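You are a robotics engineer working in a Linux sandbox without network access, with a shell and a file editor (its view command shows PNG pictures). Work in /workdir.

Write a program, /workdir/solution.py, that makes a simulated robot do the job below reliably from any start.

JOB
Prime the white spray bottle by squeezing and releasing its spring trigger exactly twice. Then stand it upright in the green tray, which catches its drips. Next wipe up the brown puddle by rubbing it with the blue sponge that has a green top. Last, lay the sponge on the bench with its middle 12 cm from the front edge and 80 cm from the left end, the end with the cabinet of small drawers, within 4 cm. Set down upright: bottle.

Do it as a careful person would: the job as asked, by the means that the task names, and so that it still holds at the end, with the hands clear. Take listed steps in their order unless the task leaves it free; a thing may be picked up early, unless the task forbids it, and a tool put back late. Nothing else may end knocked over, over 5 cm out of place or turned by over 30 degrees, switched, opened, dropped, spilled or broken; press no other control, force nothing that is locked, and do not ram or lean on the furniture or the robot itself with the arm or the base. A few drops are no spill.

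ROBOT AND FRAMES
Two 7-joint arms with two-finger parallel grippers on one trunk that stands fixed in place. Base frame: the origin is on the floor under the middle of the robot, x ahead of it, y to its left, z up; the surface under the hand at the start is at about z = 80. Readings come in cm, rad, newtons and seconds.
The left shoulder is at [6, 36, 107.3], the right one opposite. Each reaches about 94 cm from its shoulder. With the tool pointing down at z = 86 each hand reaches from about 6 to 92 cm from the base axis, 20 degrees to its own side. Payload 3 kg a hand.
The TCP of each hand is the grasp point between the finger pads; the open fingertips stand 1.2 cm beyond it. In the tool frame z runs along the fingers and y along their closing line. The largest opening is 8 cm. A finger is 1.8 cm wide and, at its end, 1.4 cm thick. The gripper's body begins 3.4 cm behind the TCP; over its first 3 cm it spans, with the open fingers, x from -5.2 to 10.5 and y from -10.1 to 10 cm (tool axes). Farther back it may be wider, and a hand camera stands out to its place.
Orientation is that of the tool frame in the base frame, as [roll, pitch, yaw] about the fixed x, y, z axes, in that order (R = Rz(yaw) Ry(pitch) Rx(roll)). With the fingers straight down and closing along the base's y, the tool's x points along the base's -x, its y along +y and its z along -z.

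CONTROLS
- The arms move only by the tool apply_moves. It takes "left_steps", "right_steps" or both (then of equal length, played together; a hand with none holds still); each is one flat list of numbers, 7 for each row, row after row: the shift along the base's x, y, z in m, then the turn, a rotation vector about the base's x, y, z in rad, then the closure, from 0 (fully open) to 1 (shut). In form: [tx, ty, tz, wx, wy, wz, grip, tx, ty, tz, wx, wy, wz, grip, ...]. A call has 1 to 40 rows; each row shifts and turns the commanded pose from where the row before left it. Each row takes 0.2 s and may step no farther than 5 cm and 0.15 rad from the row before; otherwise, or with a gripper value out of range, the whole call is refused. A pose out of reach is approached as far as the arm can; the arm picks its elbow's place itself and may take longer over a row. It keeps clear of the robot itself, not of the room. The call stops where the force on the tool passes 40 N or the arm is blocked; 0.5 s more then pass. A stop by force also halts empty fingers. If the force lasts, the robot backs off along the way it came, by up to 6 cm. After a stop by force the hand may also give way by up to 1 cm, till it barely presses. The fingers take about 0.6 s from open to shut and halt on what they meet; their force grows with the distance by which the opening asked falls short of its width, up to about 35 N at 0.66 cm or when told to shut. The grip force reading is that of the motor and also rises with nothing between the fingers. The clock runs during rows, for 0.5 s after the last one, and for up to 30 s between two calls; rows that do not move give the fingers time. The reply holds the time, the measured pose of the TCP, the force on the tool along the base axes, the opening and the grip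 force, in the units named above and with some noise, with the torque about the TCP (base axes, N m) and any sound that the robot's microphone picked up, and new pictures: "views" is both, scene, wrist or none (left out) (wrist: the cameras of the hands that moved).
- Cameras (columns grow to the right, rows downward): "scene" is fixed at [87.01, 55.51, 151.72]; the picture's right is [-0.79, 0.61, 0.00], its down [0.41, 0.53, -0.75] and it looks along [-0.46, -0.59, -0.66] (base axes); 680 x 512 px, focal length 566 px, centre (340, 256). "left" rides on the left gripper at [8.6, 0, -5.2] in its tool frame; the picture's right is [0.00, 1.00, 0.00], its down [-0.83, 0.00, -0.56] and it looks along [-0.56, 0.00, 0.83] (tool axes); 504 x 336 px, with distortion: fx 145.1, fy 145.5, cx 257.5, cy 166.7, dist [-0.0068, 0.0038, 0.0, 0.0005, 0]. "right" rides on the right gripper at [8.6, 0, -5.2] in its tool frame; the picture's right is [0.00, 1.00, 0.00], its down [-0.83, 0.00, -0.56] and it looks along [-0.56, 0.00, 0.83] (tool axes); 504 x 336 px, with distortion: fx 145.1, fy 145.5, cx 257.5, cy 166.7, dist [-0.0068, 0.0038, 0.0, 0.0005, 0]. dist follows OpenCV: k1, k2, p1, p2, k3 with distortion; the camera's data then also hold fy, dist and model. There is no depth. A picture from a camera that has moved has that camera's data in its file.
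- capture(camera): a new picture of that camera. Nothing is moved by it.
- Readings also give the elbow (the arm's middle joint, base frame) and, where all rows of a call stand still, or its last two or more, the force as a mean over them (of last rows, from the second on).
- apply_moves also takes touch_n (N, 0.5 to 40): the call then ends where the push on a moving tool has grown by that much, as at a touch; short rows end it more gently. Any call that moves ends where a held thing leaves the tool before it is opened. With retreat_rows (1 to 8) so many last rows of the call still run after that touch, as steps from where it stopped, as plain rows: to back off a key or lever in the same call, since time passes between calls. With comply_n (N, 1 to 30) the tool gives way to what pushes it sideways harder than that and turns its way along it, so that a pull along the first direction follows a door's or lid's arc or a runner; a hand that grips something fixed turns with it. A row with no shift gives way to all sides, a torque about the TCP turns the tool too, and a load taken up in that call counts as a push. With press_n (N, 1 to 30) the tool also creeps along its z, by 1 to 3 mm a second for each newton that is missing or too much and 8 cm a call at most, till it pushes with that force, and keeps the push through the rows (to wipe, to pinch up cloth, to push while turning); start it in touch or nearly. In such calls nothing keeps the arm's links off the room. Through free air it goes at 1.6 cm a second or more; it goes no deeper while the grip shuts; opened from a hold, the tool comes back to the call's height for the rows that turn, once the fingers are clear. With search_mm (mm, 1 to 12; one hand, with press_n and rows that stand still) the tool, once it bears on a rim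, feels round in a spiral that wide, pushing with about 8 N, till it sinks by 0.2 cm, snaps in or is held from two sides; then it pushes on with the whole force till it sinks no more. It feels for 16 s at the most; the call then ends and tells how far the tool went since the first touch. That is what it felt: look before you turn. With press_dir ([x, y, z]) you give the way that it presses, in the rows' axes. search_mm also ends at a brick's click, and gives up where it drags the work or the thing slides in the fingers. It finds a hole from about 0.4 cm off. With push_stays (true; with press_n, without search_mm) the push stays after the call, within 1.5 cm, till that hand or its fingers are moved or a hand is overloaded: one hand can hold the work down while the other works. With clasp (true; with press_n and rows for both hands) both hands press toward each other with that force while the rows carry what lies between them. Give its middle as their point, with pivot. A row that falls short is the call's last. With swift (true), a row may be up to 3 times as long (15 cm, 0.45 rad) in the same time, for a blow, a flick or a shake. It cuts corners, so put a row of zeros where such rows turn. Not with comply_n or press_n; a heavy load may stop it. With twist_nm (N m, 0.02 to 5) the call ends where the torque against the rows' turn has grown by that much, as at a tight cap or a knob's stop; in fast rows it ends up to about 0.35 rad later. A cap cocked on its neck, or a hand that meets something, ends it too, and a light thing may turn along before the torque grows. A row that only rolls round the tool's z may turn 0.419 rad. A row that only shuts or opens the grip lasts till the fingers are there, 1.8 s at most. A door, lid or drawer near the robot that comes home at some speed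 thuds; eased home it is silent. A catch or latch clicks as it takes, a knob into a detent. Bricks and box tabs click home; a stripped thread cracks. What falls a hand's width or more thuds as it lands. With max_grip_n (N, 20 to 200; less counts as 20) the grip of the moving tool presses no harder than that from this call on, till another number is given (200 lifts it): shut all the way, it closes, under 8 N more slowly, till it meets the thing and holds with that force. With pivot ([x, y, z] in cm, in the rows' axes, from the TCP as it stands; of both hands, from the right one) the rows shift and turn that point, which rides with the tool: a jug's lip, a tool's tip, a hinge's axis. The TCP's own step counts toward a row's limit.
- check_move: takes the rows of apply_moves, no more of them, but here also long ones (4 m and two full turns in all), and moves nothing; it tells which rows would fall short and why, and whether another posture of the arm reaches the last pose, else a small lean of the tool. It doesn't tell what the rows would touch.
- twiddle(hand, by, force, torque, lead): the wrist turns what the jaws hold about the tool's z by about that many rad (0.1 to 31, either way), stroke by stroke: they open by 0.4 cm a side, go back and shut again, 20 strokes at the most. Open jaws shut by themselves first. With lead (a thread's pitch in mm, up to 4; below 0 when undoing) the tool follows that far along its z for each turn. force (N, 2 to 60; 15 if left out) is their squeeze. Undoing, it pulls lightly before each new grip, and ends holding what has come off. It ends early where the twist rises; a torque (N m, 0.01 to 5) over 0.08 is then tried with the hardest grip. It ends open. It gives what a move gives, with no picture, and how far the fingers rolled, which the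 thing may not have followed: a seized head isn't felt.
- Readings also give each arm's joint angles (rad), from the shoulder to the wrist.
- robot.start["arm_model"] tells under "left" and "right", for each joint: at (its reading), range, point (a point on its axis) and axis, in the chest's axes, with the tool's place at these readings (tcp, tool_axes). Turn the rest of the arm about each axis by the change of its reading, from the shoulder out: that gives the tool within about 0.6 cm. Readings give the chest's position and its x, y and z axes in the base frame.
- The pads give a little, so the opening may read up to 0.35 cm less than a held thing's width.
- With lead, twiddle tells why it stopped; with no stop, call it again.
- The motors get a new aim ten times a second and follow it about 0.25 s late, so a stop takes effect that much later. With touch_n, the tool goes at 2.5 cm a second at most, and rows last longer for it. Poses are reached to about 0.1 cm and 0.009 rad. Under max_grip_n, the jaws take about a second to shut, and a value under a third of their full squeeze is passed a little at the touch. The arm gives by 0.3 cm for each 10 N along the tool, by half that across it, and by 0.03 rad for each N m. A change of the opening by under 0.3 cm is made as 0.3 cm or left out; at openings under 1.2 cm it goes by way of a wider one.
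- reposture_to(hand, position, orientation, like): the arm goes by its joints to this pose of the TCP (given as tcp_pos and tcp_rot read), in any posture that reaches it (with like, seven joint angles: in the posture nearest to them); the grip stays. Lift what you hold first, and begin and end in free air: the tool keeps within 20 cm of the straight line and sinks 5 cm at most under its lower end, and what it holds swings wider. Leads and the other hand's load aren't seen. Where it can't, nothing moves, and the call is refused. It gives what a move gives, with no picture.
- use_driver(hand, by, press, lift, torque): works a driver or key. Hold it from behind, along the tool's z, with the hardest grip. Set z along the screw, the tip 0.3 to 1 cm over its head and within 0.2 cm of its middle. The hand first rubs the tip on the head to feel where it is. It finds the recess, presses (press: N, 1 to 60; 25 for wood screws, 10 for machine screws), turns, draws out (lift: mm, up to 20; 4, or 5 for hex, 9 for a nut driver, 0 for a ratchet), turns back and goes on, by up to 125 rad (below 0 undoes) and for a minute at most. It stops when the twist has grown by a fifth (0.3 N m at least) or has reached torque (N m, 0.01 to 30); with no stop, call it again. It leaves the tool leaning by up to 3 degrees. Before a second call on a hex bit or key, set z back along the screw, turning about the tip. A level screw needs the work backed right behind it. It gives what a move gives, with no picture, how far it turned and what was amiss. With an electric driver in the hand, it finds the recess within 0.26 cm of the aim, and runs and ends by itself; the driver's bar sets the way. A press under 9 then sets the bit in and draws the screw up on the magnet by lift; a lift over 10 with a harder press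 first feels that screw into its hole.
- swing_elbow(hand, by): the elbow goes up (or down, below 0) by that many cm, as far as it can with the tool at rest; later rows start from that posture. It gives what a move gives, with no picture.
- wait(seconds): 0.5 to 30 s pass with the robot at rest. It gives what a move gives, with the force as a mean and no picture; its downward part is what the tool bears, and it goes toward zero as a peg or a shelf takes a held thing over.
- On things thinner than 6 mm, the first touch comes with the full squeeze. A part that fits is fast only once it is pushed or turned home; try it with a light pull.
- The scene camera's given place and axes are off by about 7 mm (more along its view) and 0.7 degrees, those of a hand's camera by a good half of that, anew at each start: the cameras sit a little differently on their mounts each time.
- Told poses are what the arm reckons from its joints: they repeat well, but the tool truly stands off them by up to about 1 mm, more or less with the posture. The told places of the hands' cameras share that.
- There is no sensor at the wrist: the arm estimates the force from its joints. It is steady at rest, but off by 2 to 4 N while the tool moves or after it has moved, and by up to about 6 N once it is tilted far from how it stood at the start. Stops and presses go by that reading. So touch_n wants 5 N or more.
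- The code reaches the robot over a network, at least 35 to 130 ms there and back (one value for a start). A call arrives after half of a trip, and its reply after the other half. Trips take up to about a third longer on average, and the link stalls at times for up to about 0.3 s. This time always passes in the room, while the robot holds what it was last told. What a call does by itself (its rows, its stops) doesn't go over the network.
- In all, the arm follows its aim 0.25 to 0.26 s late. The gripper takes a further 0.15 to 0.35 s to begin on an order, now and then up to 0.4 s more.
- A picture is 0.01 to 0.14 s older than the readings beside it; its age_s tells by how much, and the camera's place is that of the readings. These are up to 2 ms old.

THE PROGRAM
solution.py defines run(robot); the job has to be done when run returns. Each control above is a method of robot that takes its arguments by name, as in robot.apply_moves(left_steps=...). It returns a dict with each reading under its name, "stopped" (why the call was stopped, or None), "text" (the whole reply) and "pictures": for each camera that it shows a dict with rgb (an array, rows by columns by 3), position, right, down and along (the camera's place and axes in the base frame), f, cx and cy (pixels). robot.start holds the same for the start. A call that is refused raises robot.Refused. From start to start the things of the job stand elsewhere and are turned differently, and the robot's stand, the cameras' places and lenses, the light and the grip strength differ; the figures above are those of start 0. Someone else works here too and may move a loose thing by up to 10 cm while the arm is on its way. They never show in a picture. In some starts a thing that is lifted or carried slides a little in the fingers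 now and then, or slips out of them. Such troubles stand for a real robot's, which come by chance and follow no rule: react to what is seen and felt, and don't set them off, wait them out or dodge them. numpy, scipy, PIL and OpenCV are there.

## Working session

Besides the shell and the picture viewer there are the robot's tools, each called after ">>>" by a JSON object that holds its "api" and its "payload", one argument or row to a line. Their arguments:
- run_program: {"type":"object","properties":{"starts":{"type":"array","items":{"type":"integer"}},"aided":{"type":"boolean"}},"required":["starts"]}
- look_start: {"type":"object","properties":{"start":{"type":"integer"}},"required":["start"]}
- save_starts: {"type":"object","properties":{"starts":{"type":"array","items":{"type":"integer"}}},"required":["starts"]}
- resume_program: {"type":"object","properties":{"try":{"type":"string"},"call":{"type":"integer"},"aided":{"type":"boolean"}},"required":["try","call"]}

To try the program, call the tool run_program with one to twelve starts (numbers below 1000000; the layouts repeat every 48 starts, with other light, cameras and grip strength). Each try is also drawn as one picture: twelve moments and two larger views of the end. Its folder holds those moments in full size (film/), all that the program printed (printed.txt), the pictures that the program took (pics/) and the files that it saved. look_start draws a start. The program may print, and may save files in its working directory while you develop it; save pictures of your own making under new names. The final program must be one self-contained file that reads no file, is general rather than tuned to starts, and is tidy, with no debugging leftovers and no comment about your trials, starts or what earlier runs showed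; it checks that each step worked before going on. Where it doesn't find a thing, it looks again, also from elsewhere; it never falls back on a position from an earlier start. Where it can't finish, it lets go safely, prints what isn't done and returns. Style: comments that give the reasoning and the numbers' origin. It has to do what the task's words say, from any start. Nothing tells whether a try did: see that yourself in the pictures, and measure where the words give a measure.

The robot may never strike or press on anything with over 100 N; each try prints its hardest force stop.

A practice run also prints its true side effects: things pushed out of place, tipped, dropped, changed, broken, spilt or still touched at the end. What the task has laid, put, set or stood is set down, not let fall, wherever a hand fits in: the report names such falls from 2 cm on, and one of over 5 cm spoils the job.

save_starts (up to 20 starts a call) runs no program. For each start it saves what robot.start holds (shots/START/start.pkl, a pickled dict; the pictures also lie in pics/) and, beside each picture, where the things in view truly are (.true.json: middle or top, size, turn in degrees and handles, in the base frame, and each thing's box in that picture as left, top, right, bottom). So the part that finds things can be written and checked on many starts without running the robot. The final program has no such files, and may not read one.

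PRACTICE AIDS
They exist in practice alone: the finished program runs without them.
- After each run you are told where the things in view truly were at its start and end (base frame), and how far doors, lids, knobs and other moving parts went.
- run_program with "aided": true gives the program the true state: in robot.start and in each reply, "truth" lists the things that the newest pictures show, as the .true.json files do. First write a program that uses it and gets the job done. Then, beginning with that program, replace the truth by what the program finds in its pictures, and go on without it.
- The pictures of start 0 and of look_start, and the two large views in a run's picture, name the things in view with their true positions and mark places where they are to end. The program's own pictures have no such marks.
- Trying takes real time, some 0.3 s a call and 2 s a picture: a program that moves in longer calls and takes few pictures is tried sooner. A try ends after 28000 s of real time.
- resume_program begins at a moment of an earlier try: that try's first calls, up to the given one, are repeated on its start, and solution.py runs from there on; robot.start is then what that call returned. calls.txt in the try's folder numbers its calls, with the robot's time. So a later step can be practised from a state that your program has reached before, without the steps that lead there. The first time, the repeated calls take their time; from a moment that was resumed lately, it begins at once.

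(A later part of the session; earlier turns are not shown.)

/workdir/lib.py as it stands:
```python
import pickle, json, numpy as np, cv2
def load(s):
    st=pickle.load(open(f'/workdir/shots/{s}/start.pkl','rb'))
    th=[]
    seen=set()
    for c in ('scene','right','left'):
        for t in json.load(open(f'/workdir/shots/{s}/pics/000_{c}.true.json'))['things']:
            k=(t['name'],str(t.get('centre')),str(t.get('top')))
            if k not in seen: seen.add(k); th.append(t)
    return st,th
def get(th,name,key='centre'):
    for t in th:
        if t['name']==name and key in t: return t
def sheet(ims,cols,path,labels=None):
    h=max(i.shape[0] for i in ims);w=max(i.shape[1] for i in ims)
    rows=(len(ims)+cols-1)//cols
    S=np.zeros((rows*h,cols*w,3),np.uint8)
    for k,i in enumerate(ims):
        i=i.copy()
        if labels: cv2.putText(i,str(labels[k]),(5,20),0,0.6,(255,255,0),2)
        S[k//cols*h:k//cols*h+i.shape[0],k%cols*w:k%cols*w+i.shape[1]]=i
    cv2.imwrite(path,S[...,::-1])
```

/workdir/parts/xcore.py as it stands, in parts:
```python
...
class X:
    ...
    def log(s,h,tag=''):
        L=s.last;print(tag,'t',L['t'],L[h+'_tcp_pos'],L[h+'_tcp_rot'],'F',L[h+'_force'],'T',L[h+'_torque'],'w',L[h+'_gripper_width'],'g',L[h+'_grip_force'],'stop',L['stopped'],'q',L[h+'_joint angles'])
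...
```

```bash
cd /workdir; d=$(ls -d runs/* | tail -1); echo $d; cut -c1-420 $d/printed.txt | sed 's/ T \[[^]]*\]//' | head -50
```

```text
runs/005_start0
0.8891643203488631 [ 0.91  0.61 -1.    2.15  1.64  1.93 -2.55]
[ 0.79  0.37 -1.23  1.92  1.4   2.13 -2.25]
 t 1.5 [61.34, -31.31, 116.77] [-3.142, 0.002, 3.14] F [0.8, -1.1, -2.2] w 8.0 g 0.0 stop None q [0.094, -0.026, -0.009, 1.85, 0.0, 1.316, 0.087]
 t 5.5 [58.3, -30.01, 116.99] [3.138, 1.394, -1.414] F [1.3, 1.0, -1.0] w 8.0 g 0.0 stop None q [0.724, 0.325, -1.143, 1.918, 1.365, 2.089, -2.244]
   trig -0.0 ([55.3, -16.3, 91.2], -171.0, 0) []
{'stopped': None, 'text': 'every row is in reach', 'every row is in reach': '', 'truth': [{'name': 'bench cleaner bottle trigger', 'centre': [58.4, -15.8, 98.0], 'handles': [[59.0, -15.7, 97.5]], 'moves': 'turns', 'axis': [-0.16, 0.99, 0.0], 'pivot': [58.0, -15.9, 100.3], 'now': -0.0, 'shut_open': [0.0, 20.0]}, {'name': 'bench cleaner bottle', 'centre': [55.3, -16.3, 91.2], 'size': [9.9, 5.2, 22.5], 'yaw': -171.0, 't
 t 7.4 [58.17, -29.8, 99.43] [-3.133, 1.4, -1.407] F [1.6, -0.1, -0.2] w 8.0 g 0.0 stop None q [0.572, 0.648, -0.974, 1.988, 1.445, 2.103, -2.581]
 t 8.6 [57.37, -23.97, 98.31] [3.138, 1.4, -1.421] F [1.5, -0.4, 0.9] w 8.0 g 0.0 stop None q [0.696, 0.604, -0.962, 2.072, 1.504, 2.004, -2.569]
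 t 9.8 [56.7, -19.98, 97.75] [3.138, 1.387, -1.41] F [0.9, -1.3, -0.5] w 8.0 g 0.1 stop None q [0.766, 0.567, -0.934, 2.114, 1.531, 1.922, -2.559]
 t 11.7 [56.11, -16.22, 96.98] [-3.137, 1.4, -1.41] F [1.7, -0.8, -0.9] w 8.0 g 0.1 stop None q [0.829, 0.555, -0.911, 2.149, 1.595, 1.868, -2.555]
[ 56.09015067 -16.17485243  97.        ]
w7 t 13.6 [56.11, -16.23, 96.96] [-3.126, 1.4, -1.401] F [1.2, -0.8, -0.7] w 7.02 g 0.3 stop None q [0.829, 0.555, -0.911, 2.149, 1.595, 1.868, -2.557]
   trig -0.0 ([55.2, -16.2, 91.2], -176.0, 0) []
w6.5 t 15.4 [56.09, -16.23, 96.97] [-3.127, 1.4, -1.401] F [1.0, -0.8, 0.5] w 6.51 g 0.5 stop None q [0.829, 0.555, -0.911, 2.149, 1.595, 1.868, -2.557]
   trig -0.0 ([55.3, -16.2, 91.3], -176.0, 0) []
w6 t 17.1 [56.08, -16.23, 96.92] [-3.129, 1.4, -1.405] F [1.8, -1.2, -1.1] w 5.98 g 9.1 stop stopped in row 3 (right hand): the held thing left the tool; the commanded pose is now the measured one q [0.829, 0.555, -0.911, 2.15, 1.595, 1.868, -2.557]
   trig 7.4 ([55.6, -16.2, 91.2], -176.0, 0) ['stopped in row 3 (right hand): the held thing left the tool; the commanded pose is now the measured one']
w5.5 t 18.5 [56.09, -16.22, 96.9] [3.122, 1.4, -1.435] F [1.4, -0.1, -0.2] w 5.45 g 13.7 stop stopped in row 3 (right hand): the held thing left the tool; the commanded pose is now the measured one q [0.827, 0.555, -0.909, 2.149, 1.595, 1.868, -2.552]
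   trig 17.9 ([55.8, -16.2, 91.2], -176.0, 0) ['heard: click', 'stopped in row 3 (right hand): the held thing left the tool; the commanded pose is now the measured one']
w5 t 19.9 [56.08, -16.22, 96.9] [3.116, 1.4, -1.444] F [0.9, -0.3, 0.8] w 5.36 g 17.8 stop None q [0.827, 0.555, -0.909, 2.149, 1.595, 1.868, -2.552]
   trig 20.0 ([55.9, -16.1, 91.2], -177.0, 0) []
w4.5 t 21.8 [56.08, -16.22, 96.9] [3.116, 1.4, -1.442] F [1.0, -0.2, 0.8] w 5.34 g 34.4 stop None q [0.827, 0.555, -0.909, 2.149, 1.595, 1.868, -2.552]
   trig 20.0 ([55.9, -16.1, 91.2], -177.0, 0) []
w4 t 23.3 [56.08, -16.22, 96.9] [3.116, 1.4, -1.442] F [1.0, -0.3, 0.8] w 5.34 g 34.4 stop None q [0.827, 0.555, -0.909, 2.149, 1.595, 1.868, -2.552]
   trig 20.0 ([55.9, -16.1, 91.2], -177.0, 0) []
w3 t 24.7 [56.08, -16.22, 96.9] [3.115, 1.4, -1.443] F [1.1, -0.2, 0.8] w 5.34 g 34.2 stop None q [0.827, 0.555, -0.909, 2.149, 1.595, 1.868, -2.552]
   trig 20.0 ([55.9, -16.1, 91.2], -177.0, 0) []
w5 t 26.6 [56.08, -16.22, 96.9] [3.114, 1.4, -1.443] F [1.2, -0.3, 0.8] w 5.36 g 21.1 stop None q [0.827, 0.555, -0.909, 2.149, 1.595, 1.868, -2.552]
   trig 20.0 ([55.9, -16.1, 91.2], -177.0, 0) []
w5.5 t 28.5 [56.02, -16.24, 96.87] [3.103, 1.398, -1.456] F [1.3, -0.2, 0.6] w 5.34 g 27.0 stop None q [0.829, 0.553, -0.909, 2.15, 1.593, 1.866, -2.55]
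   trig 20.0 ([55.8, -16.1, 91.2], -176.0, 0) ['heard: click']
w6 t 29.9 [56.09, -16.24, 96.88] [3.103, 1.398, -1.452] F [1.3, 0.6, -0.3] w 5.93 g 9.6 stop None q [0.826, 0.555, -0.908, 2.147, 1.592, 1.866, -2.55]
   trig 8.0 ([55.6, -16.1, 91.2], -175.0, 0) []
w7 t 31.6 [56.09, -16.24, 96.89] [3.105, 1.398, -1.452] F [0.6, 1.0, -0.1] w 7.04 g 0.0 stop None q [0.826, 0.555, -0.906, 2.147, 1.592, 1.866, -2.55]
   trig -0.0 ([55.3, -16.1, 91.2], -175.0, 0) []
w8 t 33.5 [56.09, -16.24, 96.89] [3.105, 1.398, -1.452] F [0.6, 1.1, 0.0] w 8.0 g 0.0 stop None q [0.826, 0.555, -0.906, 2.147, 1.592, 1.866, -2.55]
   trig -0.0 ([55.3, -16.1, 91.2], -175.0, 0) []
 t 36.1 [57.55, -25.9, 98.69] [-3.11, 1.396, -1.384] F [1.8, 0.5, 0.2] w 8.0 g 0.1 stop None q [0.646, 0.602, -0.951, 2.051, 1.47, 2.021, -2.58]



                                                                                                                                                                                                                                                                                                                                                                                                                                    
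```

```bash
cd /workdir; python3 -c "
from lib import *
d='runs/005_start0'
P=[pickle.load(open(f'{d}/{n}.pkl','rb')) for n in ('s8','s4','s0','sq','l0','sc1')]
for p in P: print([(t['centre'],t['yaw']) for t in p['truth'] if t['name']=='bench cleaner bottle'])
ims=[list(i['pictures'].values())[0]['rgb'] for i in P]
ims=[cv2.resize(i,None,fx=1.3,fy=1.3,interpolation=cv2.INTER_CUBIC) for i in ims[:4]]+[cv2.resize(ims[4][60:230,:255],None,fx=2.56,fy=2.56),cv2.resize(ims[5][80:300,50:380],None,fx=1.98,fy=1.98)]
sheet(ims,3,'v/a.png')
"
```

```text
[([55.3, -16.3, 91.2], -171.0)]
[([55.3, -16.3, 91.2], -171.0)]
[([55.2, -16.2, 91.2], -176.0)]
[([55.9, -16.1, 91.2], -177.0)]
[([55.2, -16.2, 91.2], -176.0)]
[([55.9, -16.1, 91.2], -177.0)]
```

View /workdir/v/a.png

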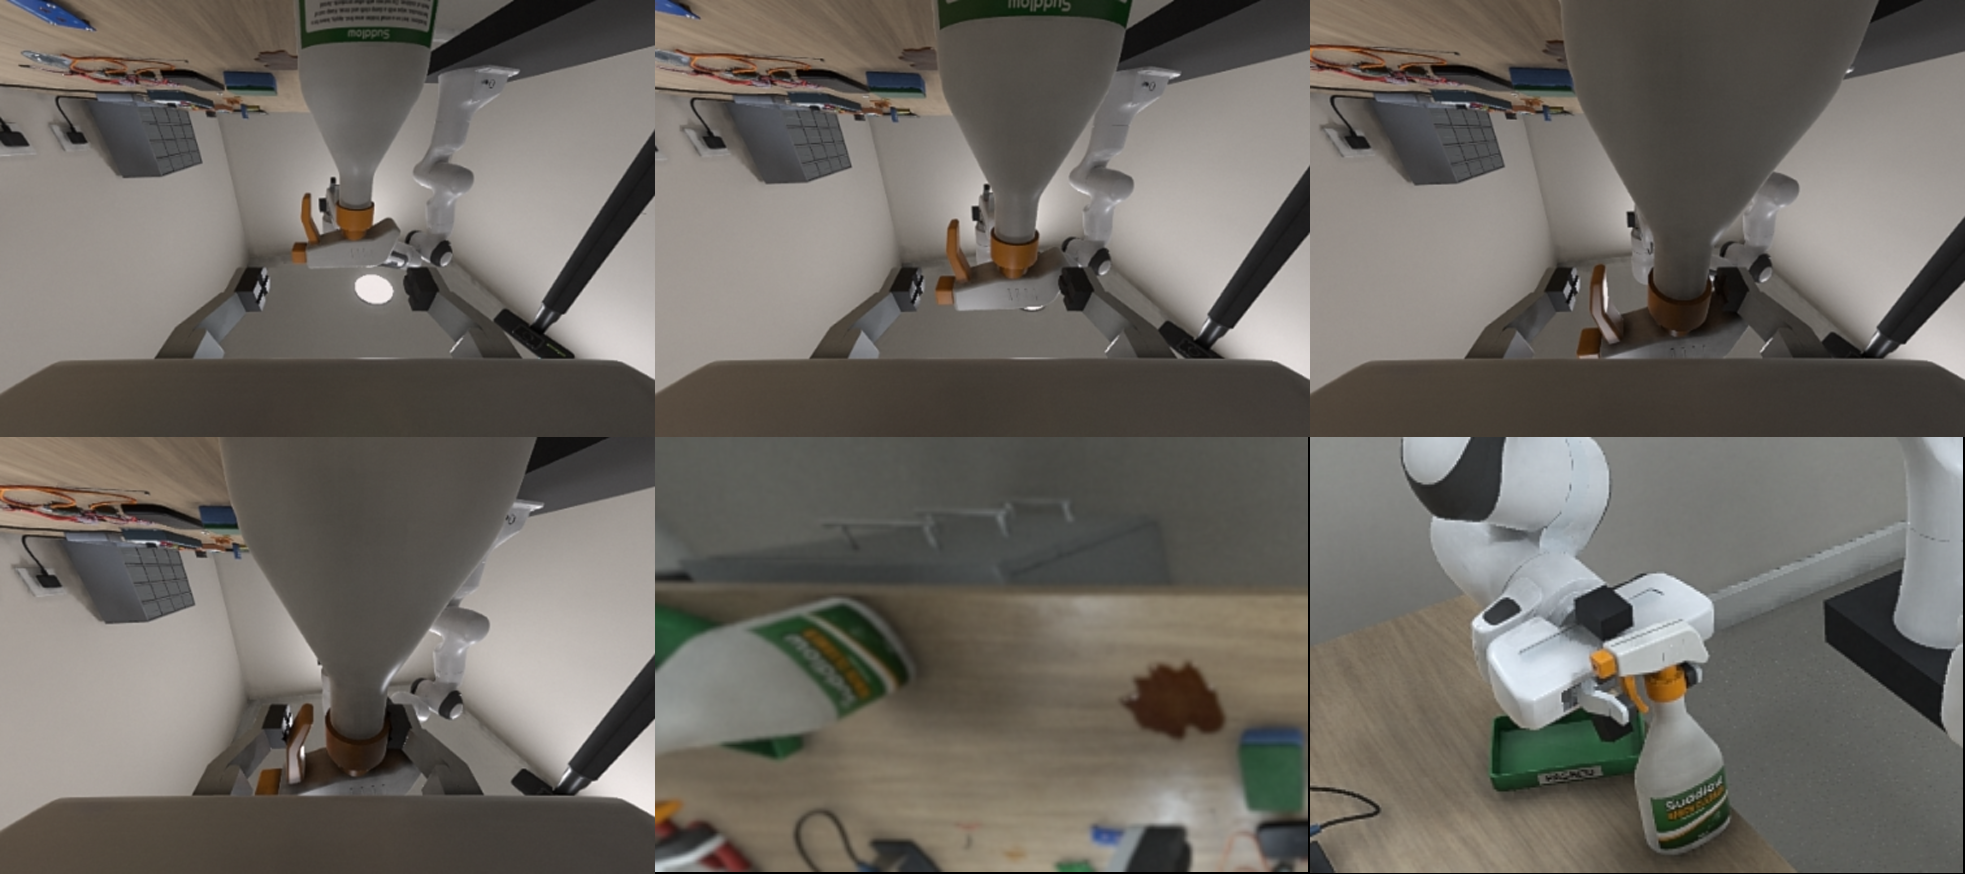

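```bash
cd /workdir; python3 -c "
from lib import *
from scipy.spatial.transform import Rotation as Ro
d='runs/004_start20'
a=pickle.load(open(f'{d}/s0.pkl','rb'))['pictures']['right']['rgb']
b=pickle.load(open(f'{d}/top.pkl','rb'))['pictures']['right']['rgb']
def z(im,x0,y0,w,h,k):
    im=(255*(im/255.)**0.7).astype(np.uint8)
    o=cv2.resize(im[y0:y0+h,x0:x0+w],None,fx=k,fy=k,interpolation=cv2.INTER_CUBIC)
    for x in range(x0,x0+w,10): cv2.line(o,(int((x-x0+.5)*k),0),(int((x-x0+.5)*k),12),(255,0,0),1);cv2.putText(o,str(x),(int((x-x0)*k),25),0,.45,(255,0,0))
    for y in range(y0,y0+h,10): cv2.line(o,(0,int((y-y0+.5)*k)),(12,int((y-y0+.5)*k)),(255,0,0),1);cv2.putText(o,str(y),(14,int((y-y0+.5)*k)+4),0,.45,(255,0,0))
    return o
sheet([z(a,150,200,60,60,9),z(a,300,200,60,60,9),z(b,150,200,60,60,9)],3,'v/a.png')
"
```

```text
(no output)
```

View /workdir/v/a.png

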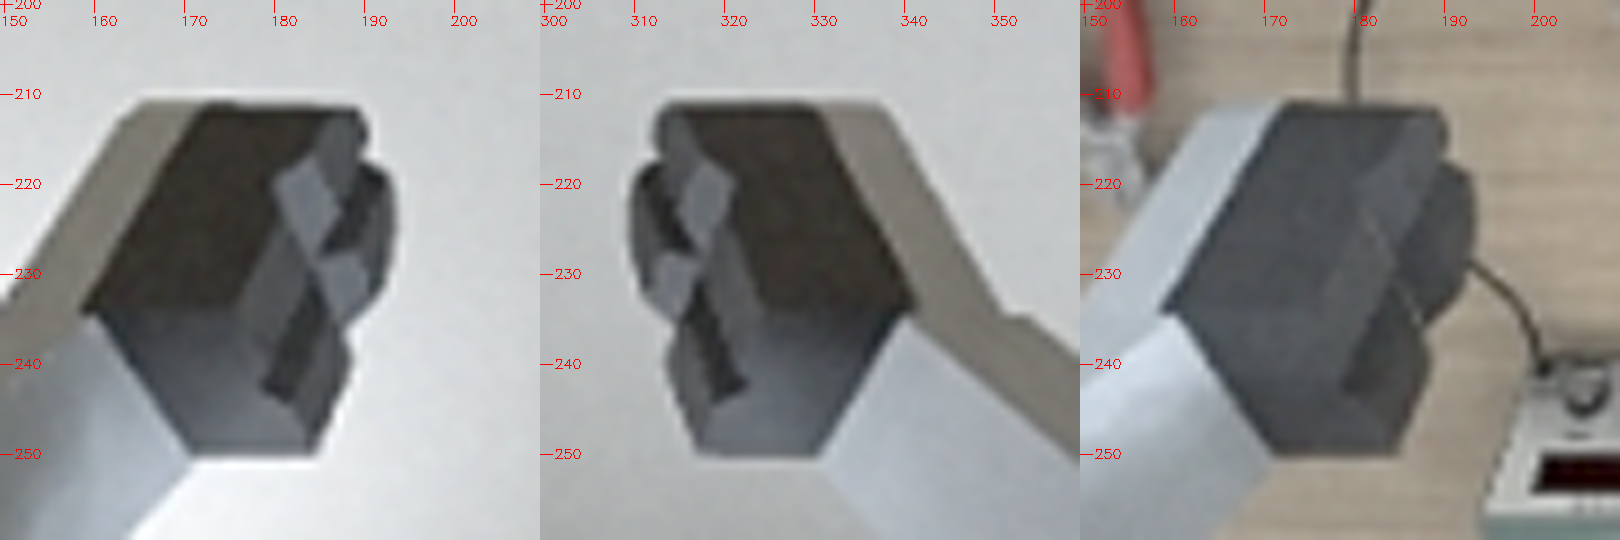

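```bash
cd /workdir; cat > padfit.py <<'E'
from lib import *
from scipy.spatial.transform import Rotation as Ro
from scipy.optimize import minimize
from scipy.ndimage import map_coordinates
np.set_printoptions(precision=2,suppress=True,linewidth=150)
AX=np.array([[0,1,0],[-0.8265,0,-0.563],[-0.563,0,0.8265]]);C0=np.array([8.63,0,-5.17])
def proj(P,off):
    Q=(P-C0-off[:3])@(Ro.from_rotvec([0,0,off[3]/10]).as_matrix()@AX).T
    return np.c_[257.5+145.1*Q[:,0]/Q[:,2],166.7+145.5*Q[:,1]/Q[:,2]]
def pads(b):
    return [np.array([[x,s*y,z] for x in b[0:2] for y in b[2:4] for z in b[4:6]]) for s in (-1,1)]
def score(g,b,off):
    t=0
    for P in pads(b):
        H=cv2.convexHull(proj(P,off).astype(np.float32))[:,0]
        E=np.roll(H,-1,0)-H;L=np.linalg.norm(E,axis=1);N=np.c_[E[:,1],-E[:,0]]/L[:,None]
        S=H[:,None]+E[:,None]*np.linspace(.1,.9,6)[None,:,None]
        o=S+1.5*N[:,None];i=S-1.5*N[:,None]
        f=lambda X:map_coordinates(g,[X[...,1],X[...,0]],order=1,mode='nearest')
        t+=(np.tanh((f(o)-f(i))/0.8).mean(1)@L)/L.sum()
    return t/2
G=[]
for s in range(48):
    st,_=load(s)
    for h in ('left','right'): G.append(cv2.GaussianBlur(np.log(st['pictures'][h]['rgb'].mean(2)+20),(0,0),1))
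b=np.array([-.9,.9,4,4.95,-.7,1.1])
O=[]
for g in G:
    gb=cv2.GaussianBlur(g,(0,0),2)
    c=[np.r_[AX.T@np.array([a,d,l]),0] for a in np.arange(-.6,.61,.2) for d in np.arange(-.6,.61,.2) for l in np.arange(-1.5,1.6,.3)]
    o=max(c,key=lambda o:score(gb,b,o))
    O.append(o)
for it in range(3):
    R=[minimize(lambda o:-score(g,b,o),o,method='Nelder-Mead',options=dict(initial_simplex=o+np.r_[np.zeros((1,4)),np.eye(4)*.1],xatol=.01,fatol=.001)) for g,o in zip(G,O)]
    O=np.array([r.x for r in R]);S=np.array([-r.fun for r in R])
    m=O.mean(0);print('mean',m,'std cam',(O[:,:3]@AX.T).std(0),O[:,3].std(),'score',S.min(),S.mean())
    O[:,0]-=m[0];O[:,2]-=m[2];b[0:2]-=m[0];b[4:6]-=m[2]
    b=minimize(lambda b:-np.mean([score(g,b,o) for g,o in zip(G,O)]),b,method='Nelder-Mead',options=dict(initial_simplex=b+np.r_[np.zeros((1,6)),np.eye(6)*.05],xatol=.01,fatol=.001)).x
    print(b)
print(np.sort(S)[:10]);print((O[:,:3]@AX.T).min(0),(O[:,:3]@AX.T).max(0))
pickle.dump(O,open('padoff.pkl','wb'));print(O[1],O[41])
E
time python3 padfit.py; python3 -c "
from lib import *
import glob
from scipy.spatial.transform import Rotation as Ro
r=pickle.load(open('runs/005_start0/s0.pkl','rb'));print(r['pictures']['right']['position'],r['pictures']['right']['along'])
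R=Ro.from_euler('xyz',[-3.137, 1.4, -1.41]).as_matrix();print(R.T@(r['pictures']['right']['position']-np.array([56.11, -16.22, 96.98])),R.T@r['pictures']['right']['along'])
"
```

```text
mean [ 0.04  0.03 -0.22  0.02] std cam [0.23 0.22 0.49] 0.0749869932427117 score 0.42651030857182104 0.5224121001474837
[-0.9   0.79  4.03  4.96 -0.44  1.1 ]
mean [ 0.    0.04 -0.01  0.02] std cam [0.22 0.22 0.49] 0.06303064667018228 score 0.562370722672511 0.6612835648603247
[-0.91  0.79  4.03  4.96 -0.42  1.11]
mean [ 0.    0.04 -0.    0.01] std cam [0.22 0.22 0.49] 0.06315821118615558 score 0.5631947699577 0.6614567150849457
[-0.92  0.78  4.03  4.96 -0.42  1.12]
[0.56 0.57 0.59 0.59 0.59 0.6  0.6  0.61 0.61 0.61]
[-0.53 -0.62 -1.03] [0.68 0.46 1.33]
[ 0.3  -0.06 -0.83 -0.03] [-0.39  0.41  0.25 -0.  ]
[ 57.12 -22.81  89.27] [-0.1403  0.9     0.4128]
[ 8.73093652  0.03396189 -5.25945758] [-0.56160868 -0.00180356  0.82745415]
real	0m32.833s
user	0m32.240s
sys	0m0.549s
```

```bash
cd /workdir; cat > ortho.py <<'E'
from lib import *
O=pickle.load(open('padoff.pkl','rb'))
AX=np.array([[0,1,0],[-0.8265,0,-0.563],[-0.563,0,0.8265]])
def cam(p,s):
    o=AX@O[2*s+1][:3];A=np.array([p['right'],p['down'],p['along']])
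    return p['position']+A.T@o,A
def proj(P,c):
    Q=(P-c[0])@c[1].T
    return np.stack([257.5+145.1*Q[...,0]/Q[...,2],166.7+145.5*Q[...,1]/Q[...,2]],-1)
ims=[]
for f,s,c,yaw,lat in [('runs/004_start20/s0.pkl',20,(75.9,-18.6),-90,0),('runs/005_start0/s4.pkl',0,(55.3,-16.3),9,0),('runs/004_start20/top.pkl',20,(75.9,-18.6),-90,0)]:
    p=pickle.load(open(f,'rb'))['pictures']['right'];C=cam(p,s)
    u=np.array([np.cos(np.radians(yaw)),np.sin(np.radians(yaw)),0]);k=50
    U,Z=np.meshgrid(np.arange(-6,6,1/k),np.arange(104,79 if 0 else 86,-1/k))
    P=np.array([*c,0])+U[...,None]*u+Z[...,None]*np.array([0,0,1])
    q=proj(P,C).astype(np.float32)
    im=cv2.remap((255*(p['rgb']/255.)**.7).astype(np.uint8),q[...,0],q[...,1],cv2.INTER_CUBIC)
    for x in range(-6,6): cv2.line(im,((x+6)*k,0),((x+6)*k,2000),(0,0,255),1);cv2.putText(im,str(x),((x+6)*k,15),0,.5,(255,0,0))
    for z in range(86,104): cv2.line(im,(0,(104-z)*k),(2000,(104-z)*k),(0,0,255),1);cv2.putText(im,str(z),(0,(104-z)*k),0,.5,(255,0,0))
    ims.append(im);print(C[0])
sheet(ims,3,'v/a.png')
E
python3 ortho.py
```

```text
[ 61.01180113 -18.77289124  91.63299535]
[ 58.00237992 -27.47599075  89.9790189 ]
[ 49.74293408 -18.99143367 115.81419608]
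```

View /workdir/v/a.png

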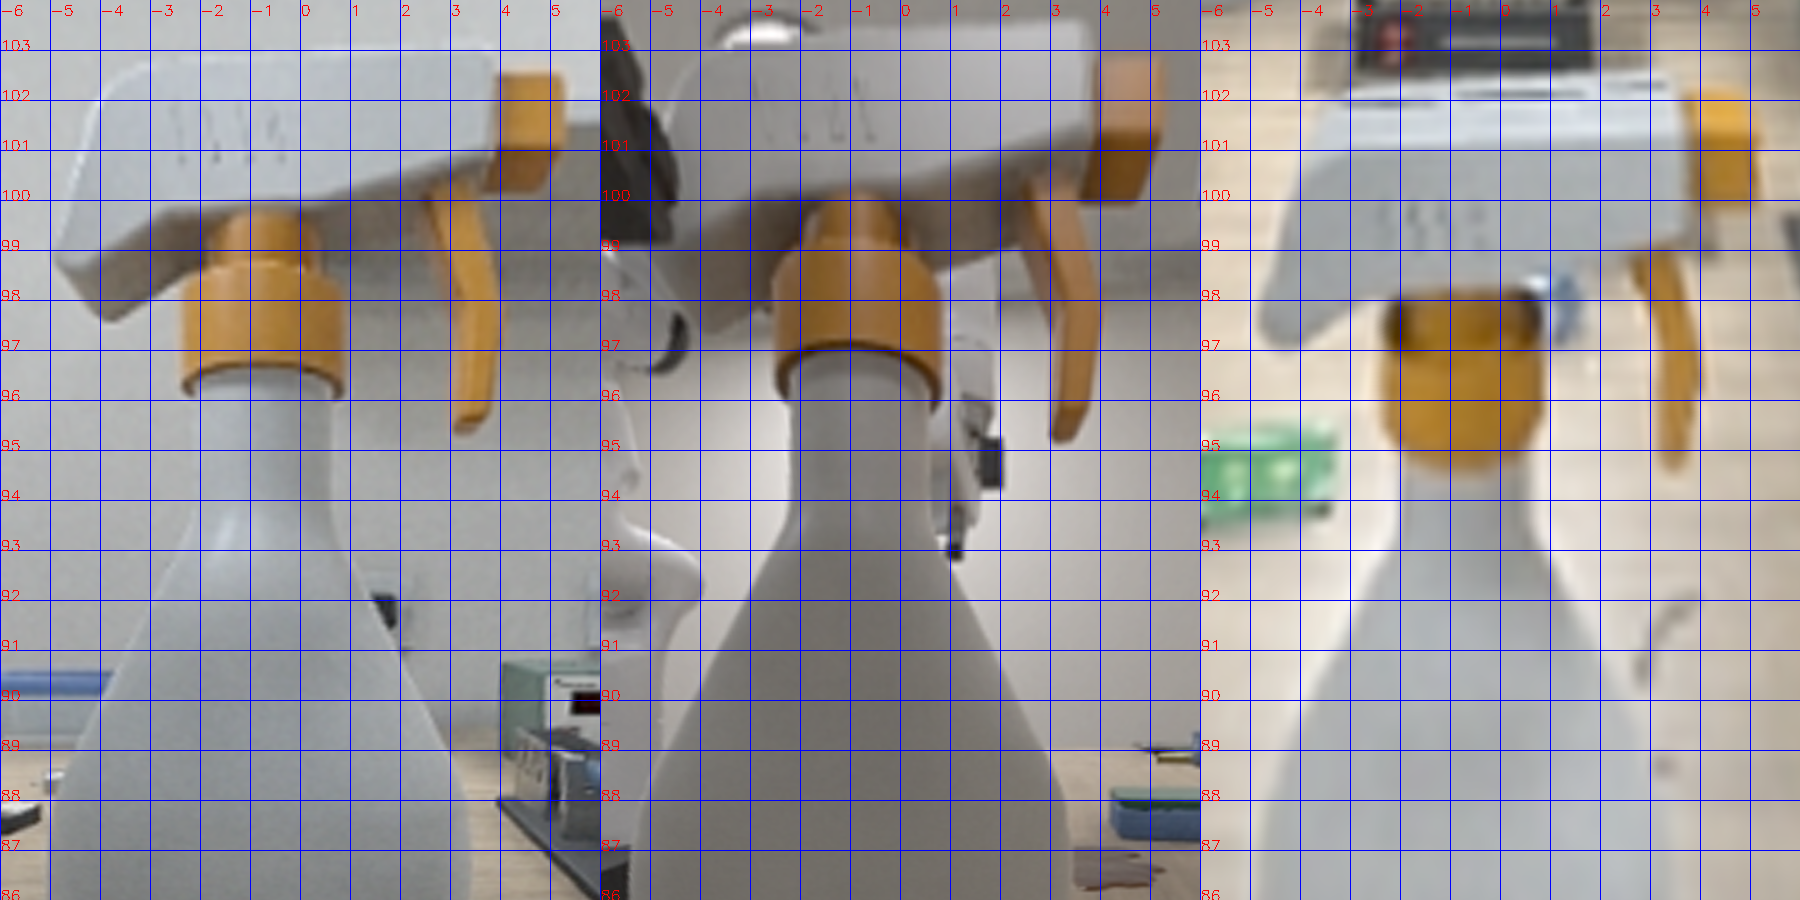

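```bash
cd /workdir; cat > col.py <<'E'
from lib import *
np.set_printoptions(precision=2,suppress=True,linewidth=170)
def proj(P,p):
    Q=(np.array(P)-p['position'])@np.array([p['right'],p['down'],p['along']]).T
    return np.stack([p['cx']+p['f']*Q[...,0]/Q[...,2],p['cy']+p['f']*Q[...,1]/Q[...,2]],-1)
def at(im,q,r=1):
    x,y=np.round(q).astype(int)
    if 3<x<im.shape[1]-3 and 3<y<im.shape[0]-3: return np.median(im[y-r:y+r+1,x-r:x+r+1].reshape(-1,3),0)
    return np.full(3,np.nan)
def ch(c): return np.array([(c[0]-c[2])/(c[0]+c[2]+10),(2*c[1]-c[0]-c[2])/(2*c[1]+c[0]+c[2]+20),c.mean()/255])
for cam in ('scene','right'):
  D={}
  for s in range(48):
    st,th=load(s);p=st['pictures'][cam];im=p['rgb'].astype(float)
    px=cv2.blur(im,(5,5))[::4,::4].reshape(-1,3);px=px[(px.min(1)>50)&(px.max(1)<245)]
    w=(px[:,0]-px[:,2])/(px[:,0]+px[:,2]);lo,hi=np.percentile(w,[10,35]);g=np.median(px[(w>=lo)&(w<=hi)]/px[(w>=lo)&(w<=hi)].mean(1,keepdims=True),0)
    im=im/g
    b=get(th,'bench cleaner bottle');a=np.radians(b['yaw']+180);u=np.array([np.cos(a),np.sin(a),0]);c=np.array(b['centre'])-.85*u
    t=get(th,'passed parts tray','top');sp=get(th,'sponge');W=get(th,'workbench front strip','top')['top']
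    v=p['position']-c;v[2]=0;v/=np.linalg.norm(v)
    pts=dict(body=[*c[:2],90],collar=np.r_[c[:2],96.8]+v*1.6,head=[*c[:2],101.5],tray=t['top'],sponge=[*sp['centre'][:2],83.2])
    for k,P in pts.items(): D.setdefault(k,[]).append(ch(at(im,proj(P,p))))
    D.setdefault('wood',[]).append(np.nanmedian([ch(at(im,proj([W[0]+dx,y,80],p),2)) for dx in (-8,0,8) for y in range(-40,30,7)],0))
    D.setdefault('floor',[]).append(np.nanmedian([ch(at(im,proj([W[0]+dx,y,80],p),2)) for dx in (-15,-18) for y in range(-40,30,7)],0))
    D.setdefault('gain',[]).append(g)
  print(cam)
  for k,v in D.items(): print(f'{k:7}',*np.nanpercentile(v,[2,12,50,88,98],axis=0).T)
E
python3 col.py 2>/dev/null
```

```text
scene
body    [-0.02 -0.    0.02  0.05  0.06] [-0.01 -0.    0.    0.01  0.01] [0.36 0.42 0.52 0.65 0.69]
collar  [0.01 0.04 0.51 0.73 0.77] [-0.04 -0.01  0.    0.03  0.05] [0.23 0.25 0.36 0.5  0.59]
head    [-0.03 -0.03 -0.01  0.04  0.06] [-0.01 -0.   -0.    0.    0.01] [0.36 0.47 0.62 0.79 0.91]
tray    [-0.16 -0.14 -0.13 -0.1  -0.08] [0.19 0.21 0.24 0.26 0.28] [0.26 0.27 0.31 0.39 0.4 ]
sponge  [-0.13 -0.12 -0.1  -0.08 -0.07] [0.13 0.16 0.19 0.22 0.24] [0.19 0.22 0.25 0.32 0.35]
wood    [0.07 0.08 0.12 0.13 0.14] [-0.    0.    0.    0.01  0.01] [0.36 0.38 0.42 0.51 0.57]
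floor   [-0.    0.    0.01  0.03  0.05] [-0.    0.    0.    0.01  0.01] [0.29 0.3  0.35 0.47 0.53]
gain    [0.94 0.96 0.98 1.03 1.05] [1.   1.   1.01 1.02 1.03] [0.93 0.95 1.   1.03 1.04]
right
body    [-0.02 -0.01 -0.    0.01  0.42] [-0.01 -0.   -0.    0.    0.01] [0.18 0.4  0.58 0.67 0.75]
collar  [-0.02  0.02  0.66  0.74  0.77] [-0.02 -0.    0.02  0.04  0.05] [0.16 0.23 0.32 0.43 0.67]
head    [-0.03 -0.02 -0.01  0.01  0.03] [-0.01 -0.   -0.    0.    0.01] [0.15 0.42 0.63 0.76 0.9 ]
tray    [-0.14 -0.12 -0.11 -0.1  -0.09] [0.18 0.2  0.21 0.25 0.27] [0.28 0.31 0.34 0.41 0.44]
sponge  [-0.09 -0.09 -0.07 -0.03  0.02] [0.   0.06 0.13 0.15 0.16] [0.26 0.28 0.33 0.4  0.54]
wood    [0.1  0.11 0.13 0.14 0.14] [0.   0.   0.   0.01 0.01] [0.36 0.38 0.43 0.5  0.55]
floor   [0.   0.01 0.01 0.02 0.04] [0. 0. 0. 0. 0.] [0.24 0.32 0.4  0.46 0.47]
gain    [0.93 0.97 1.   1.03 1.04] [1.   1.   1.02 1.03 1.04] [0.93 0.96 0.99 1.02 1.06]
```

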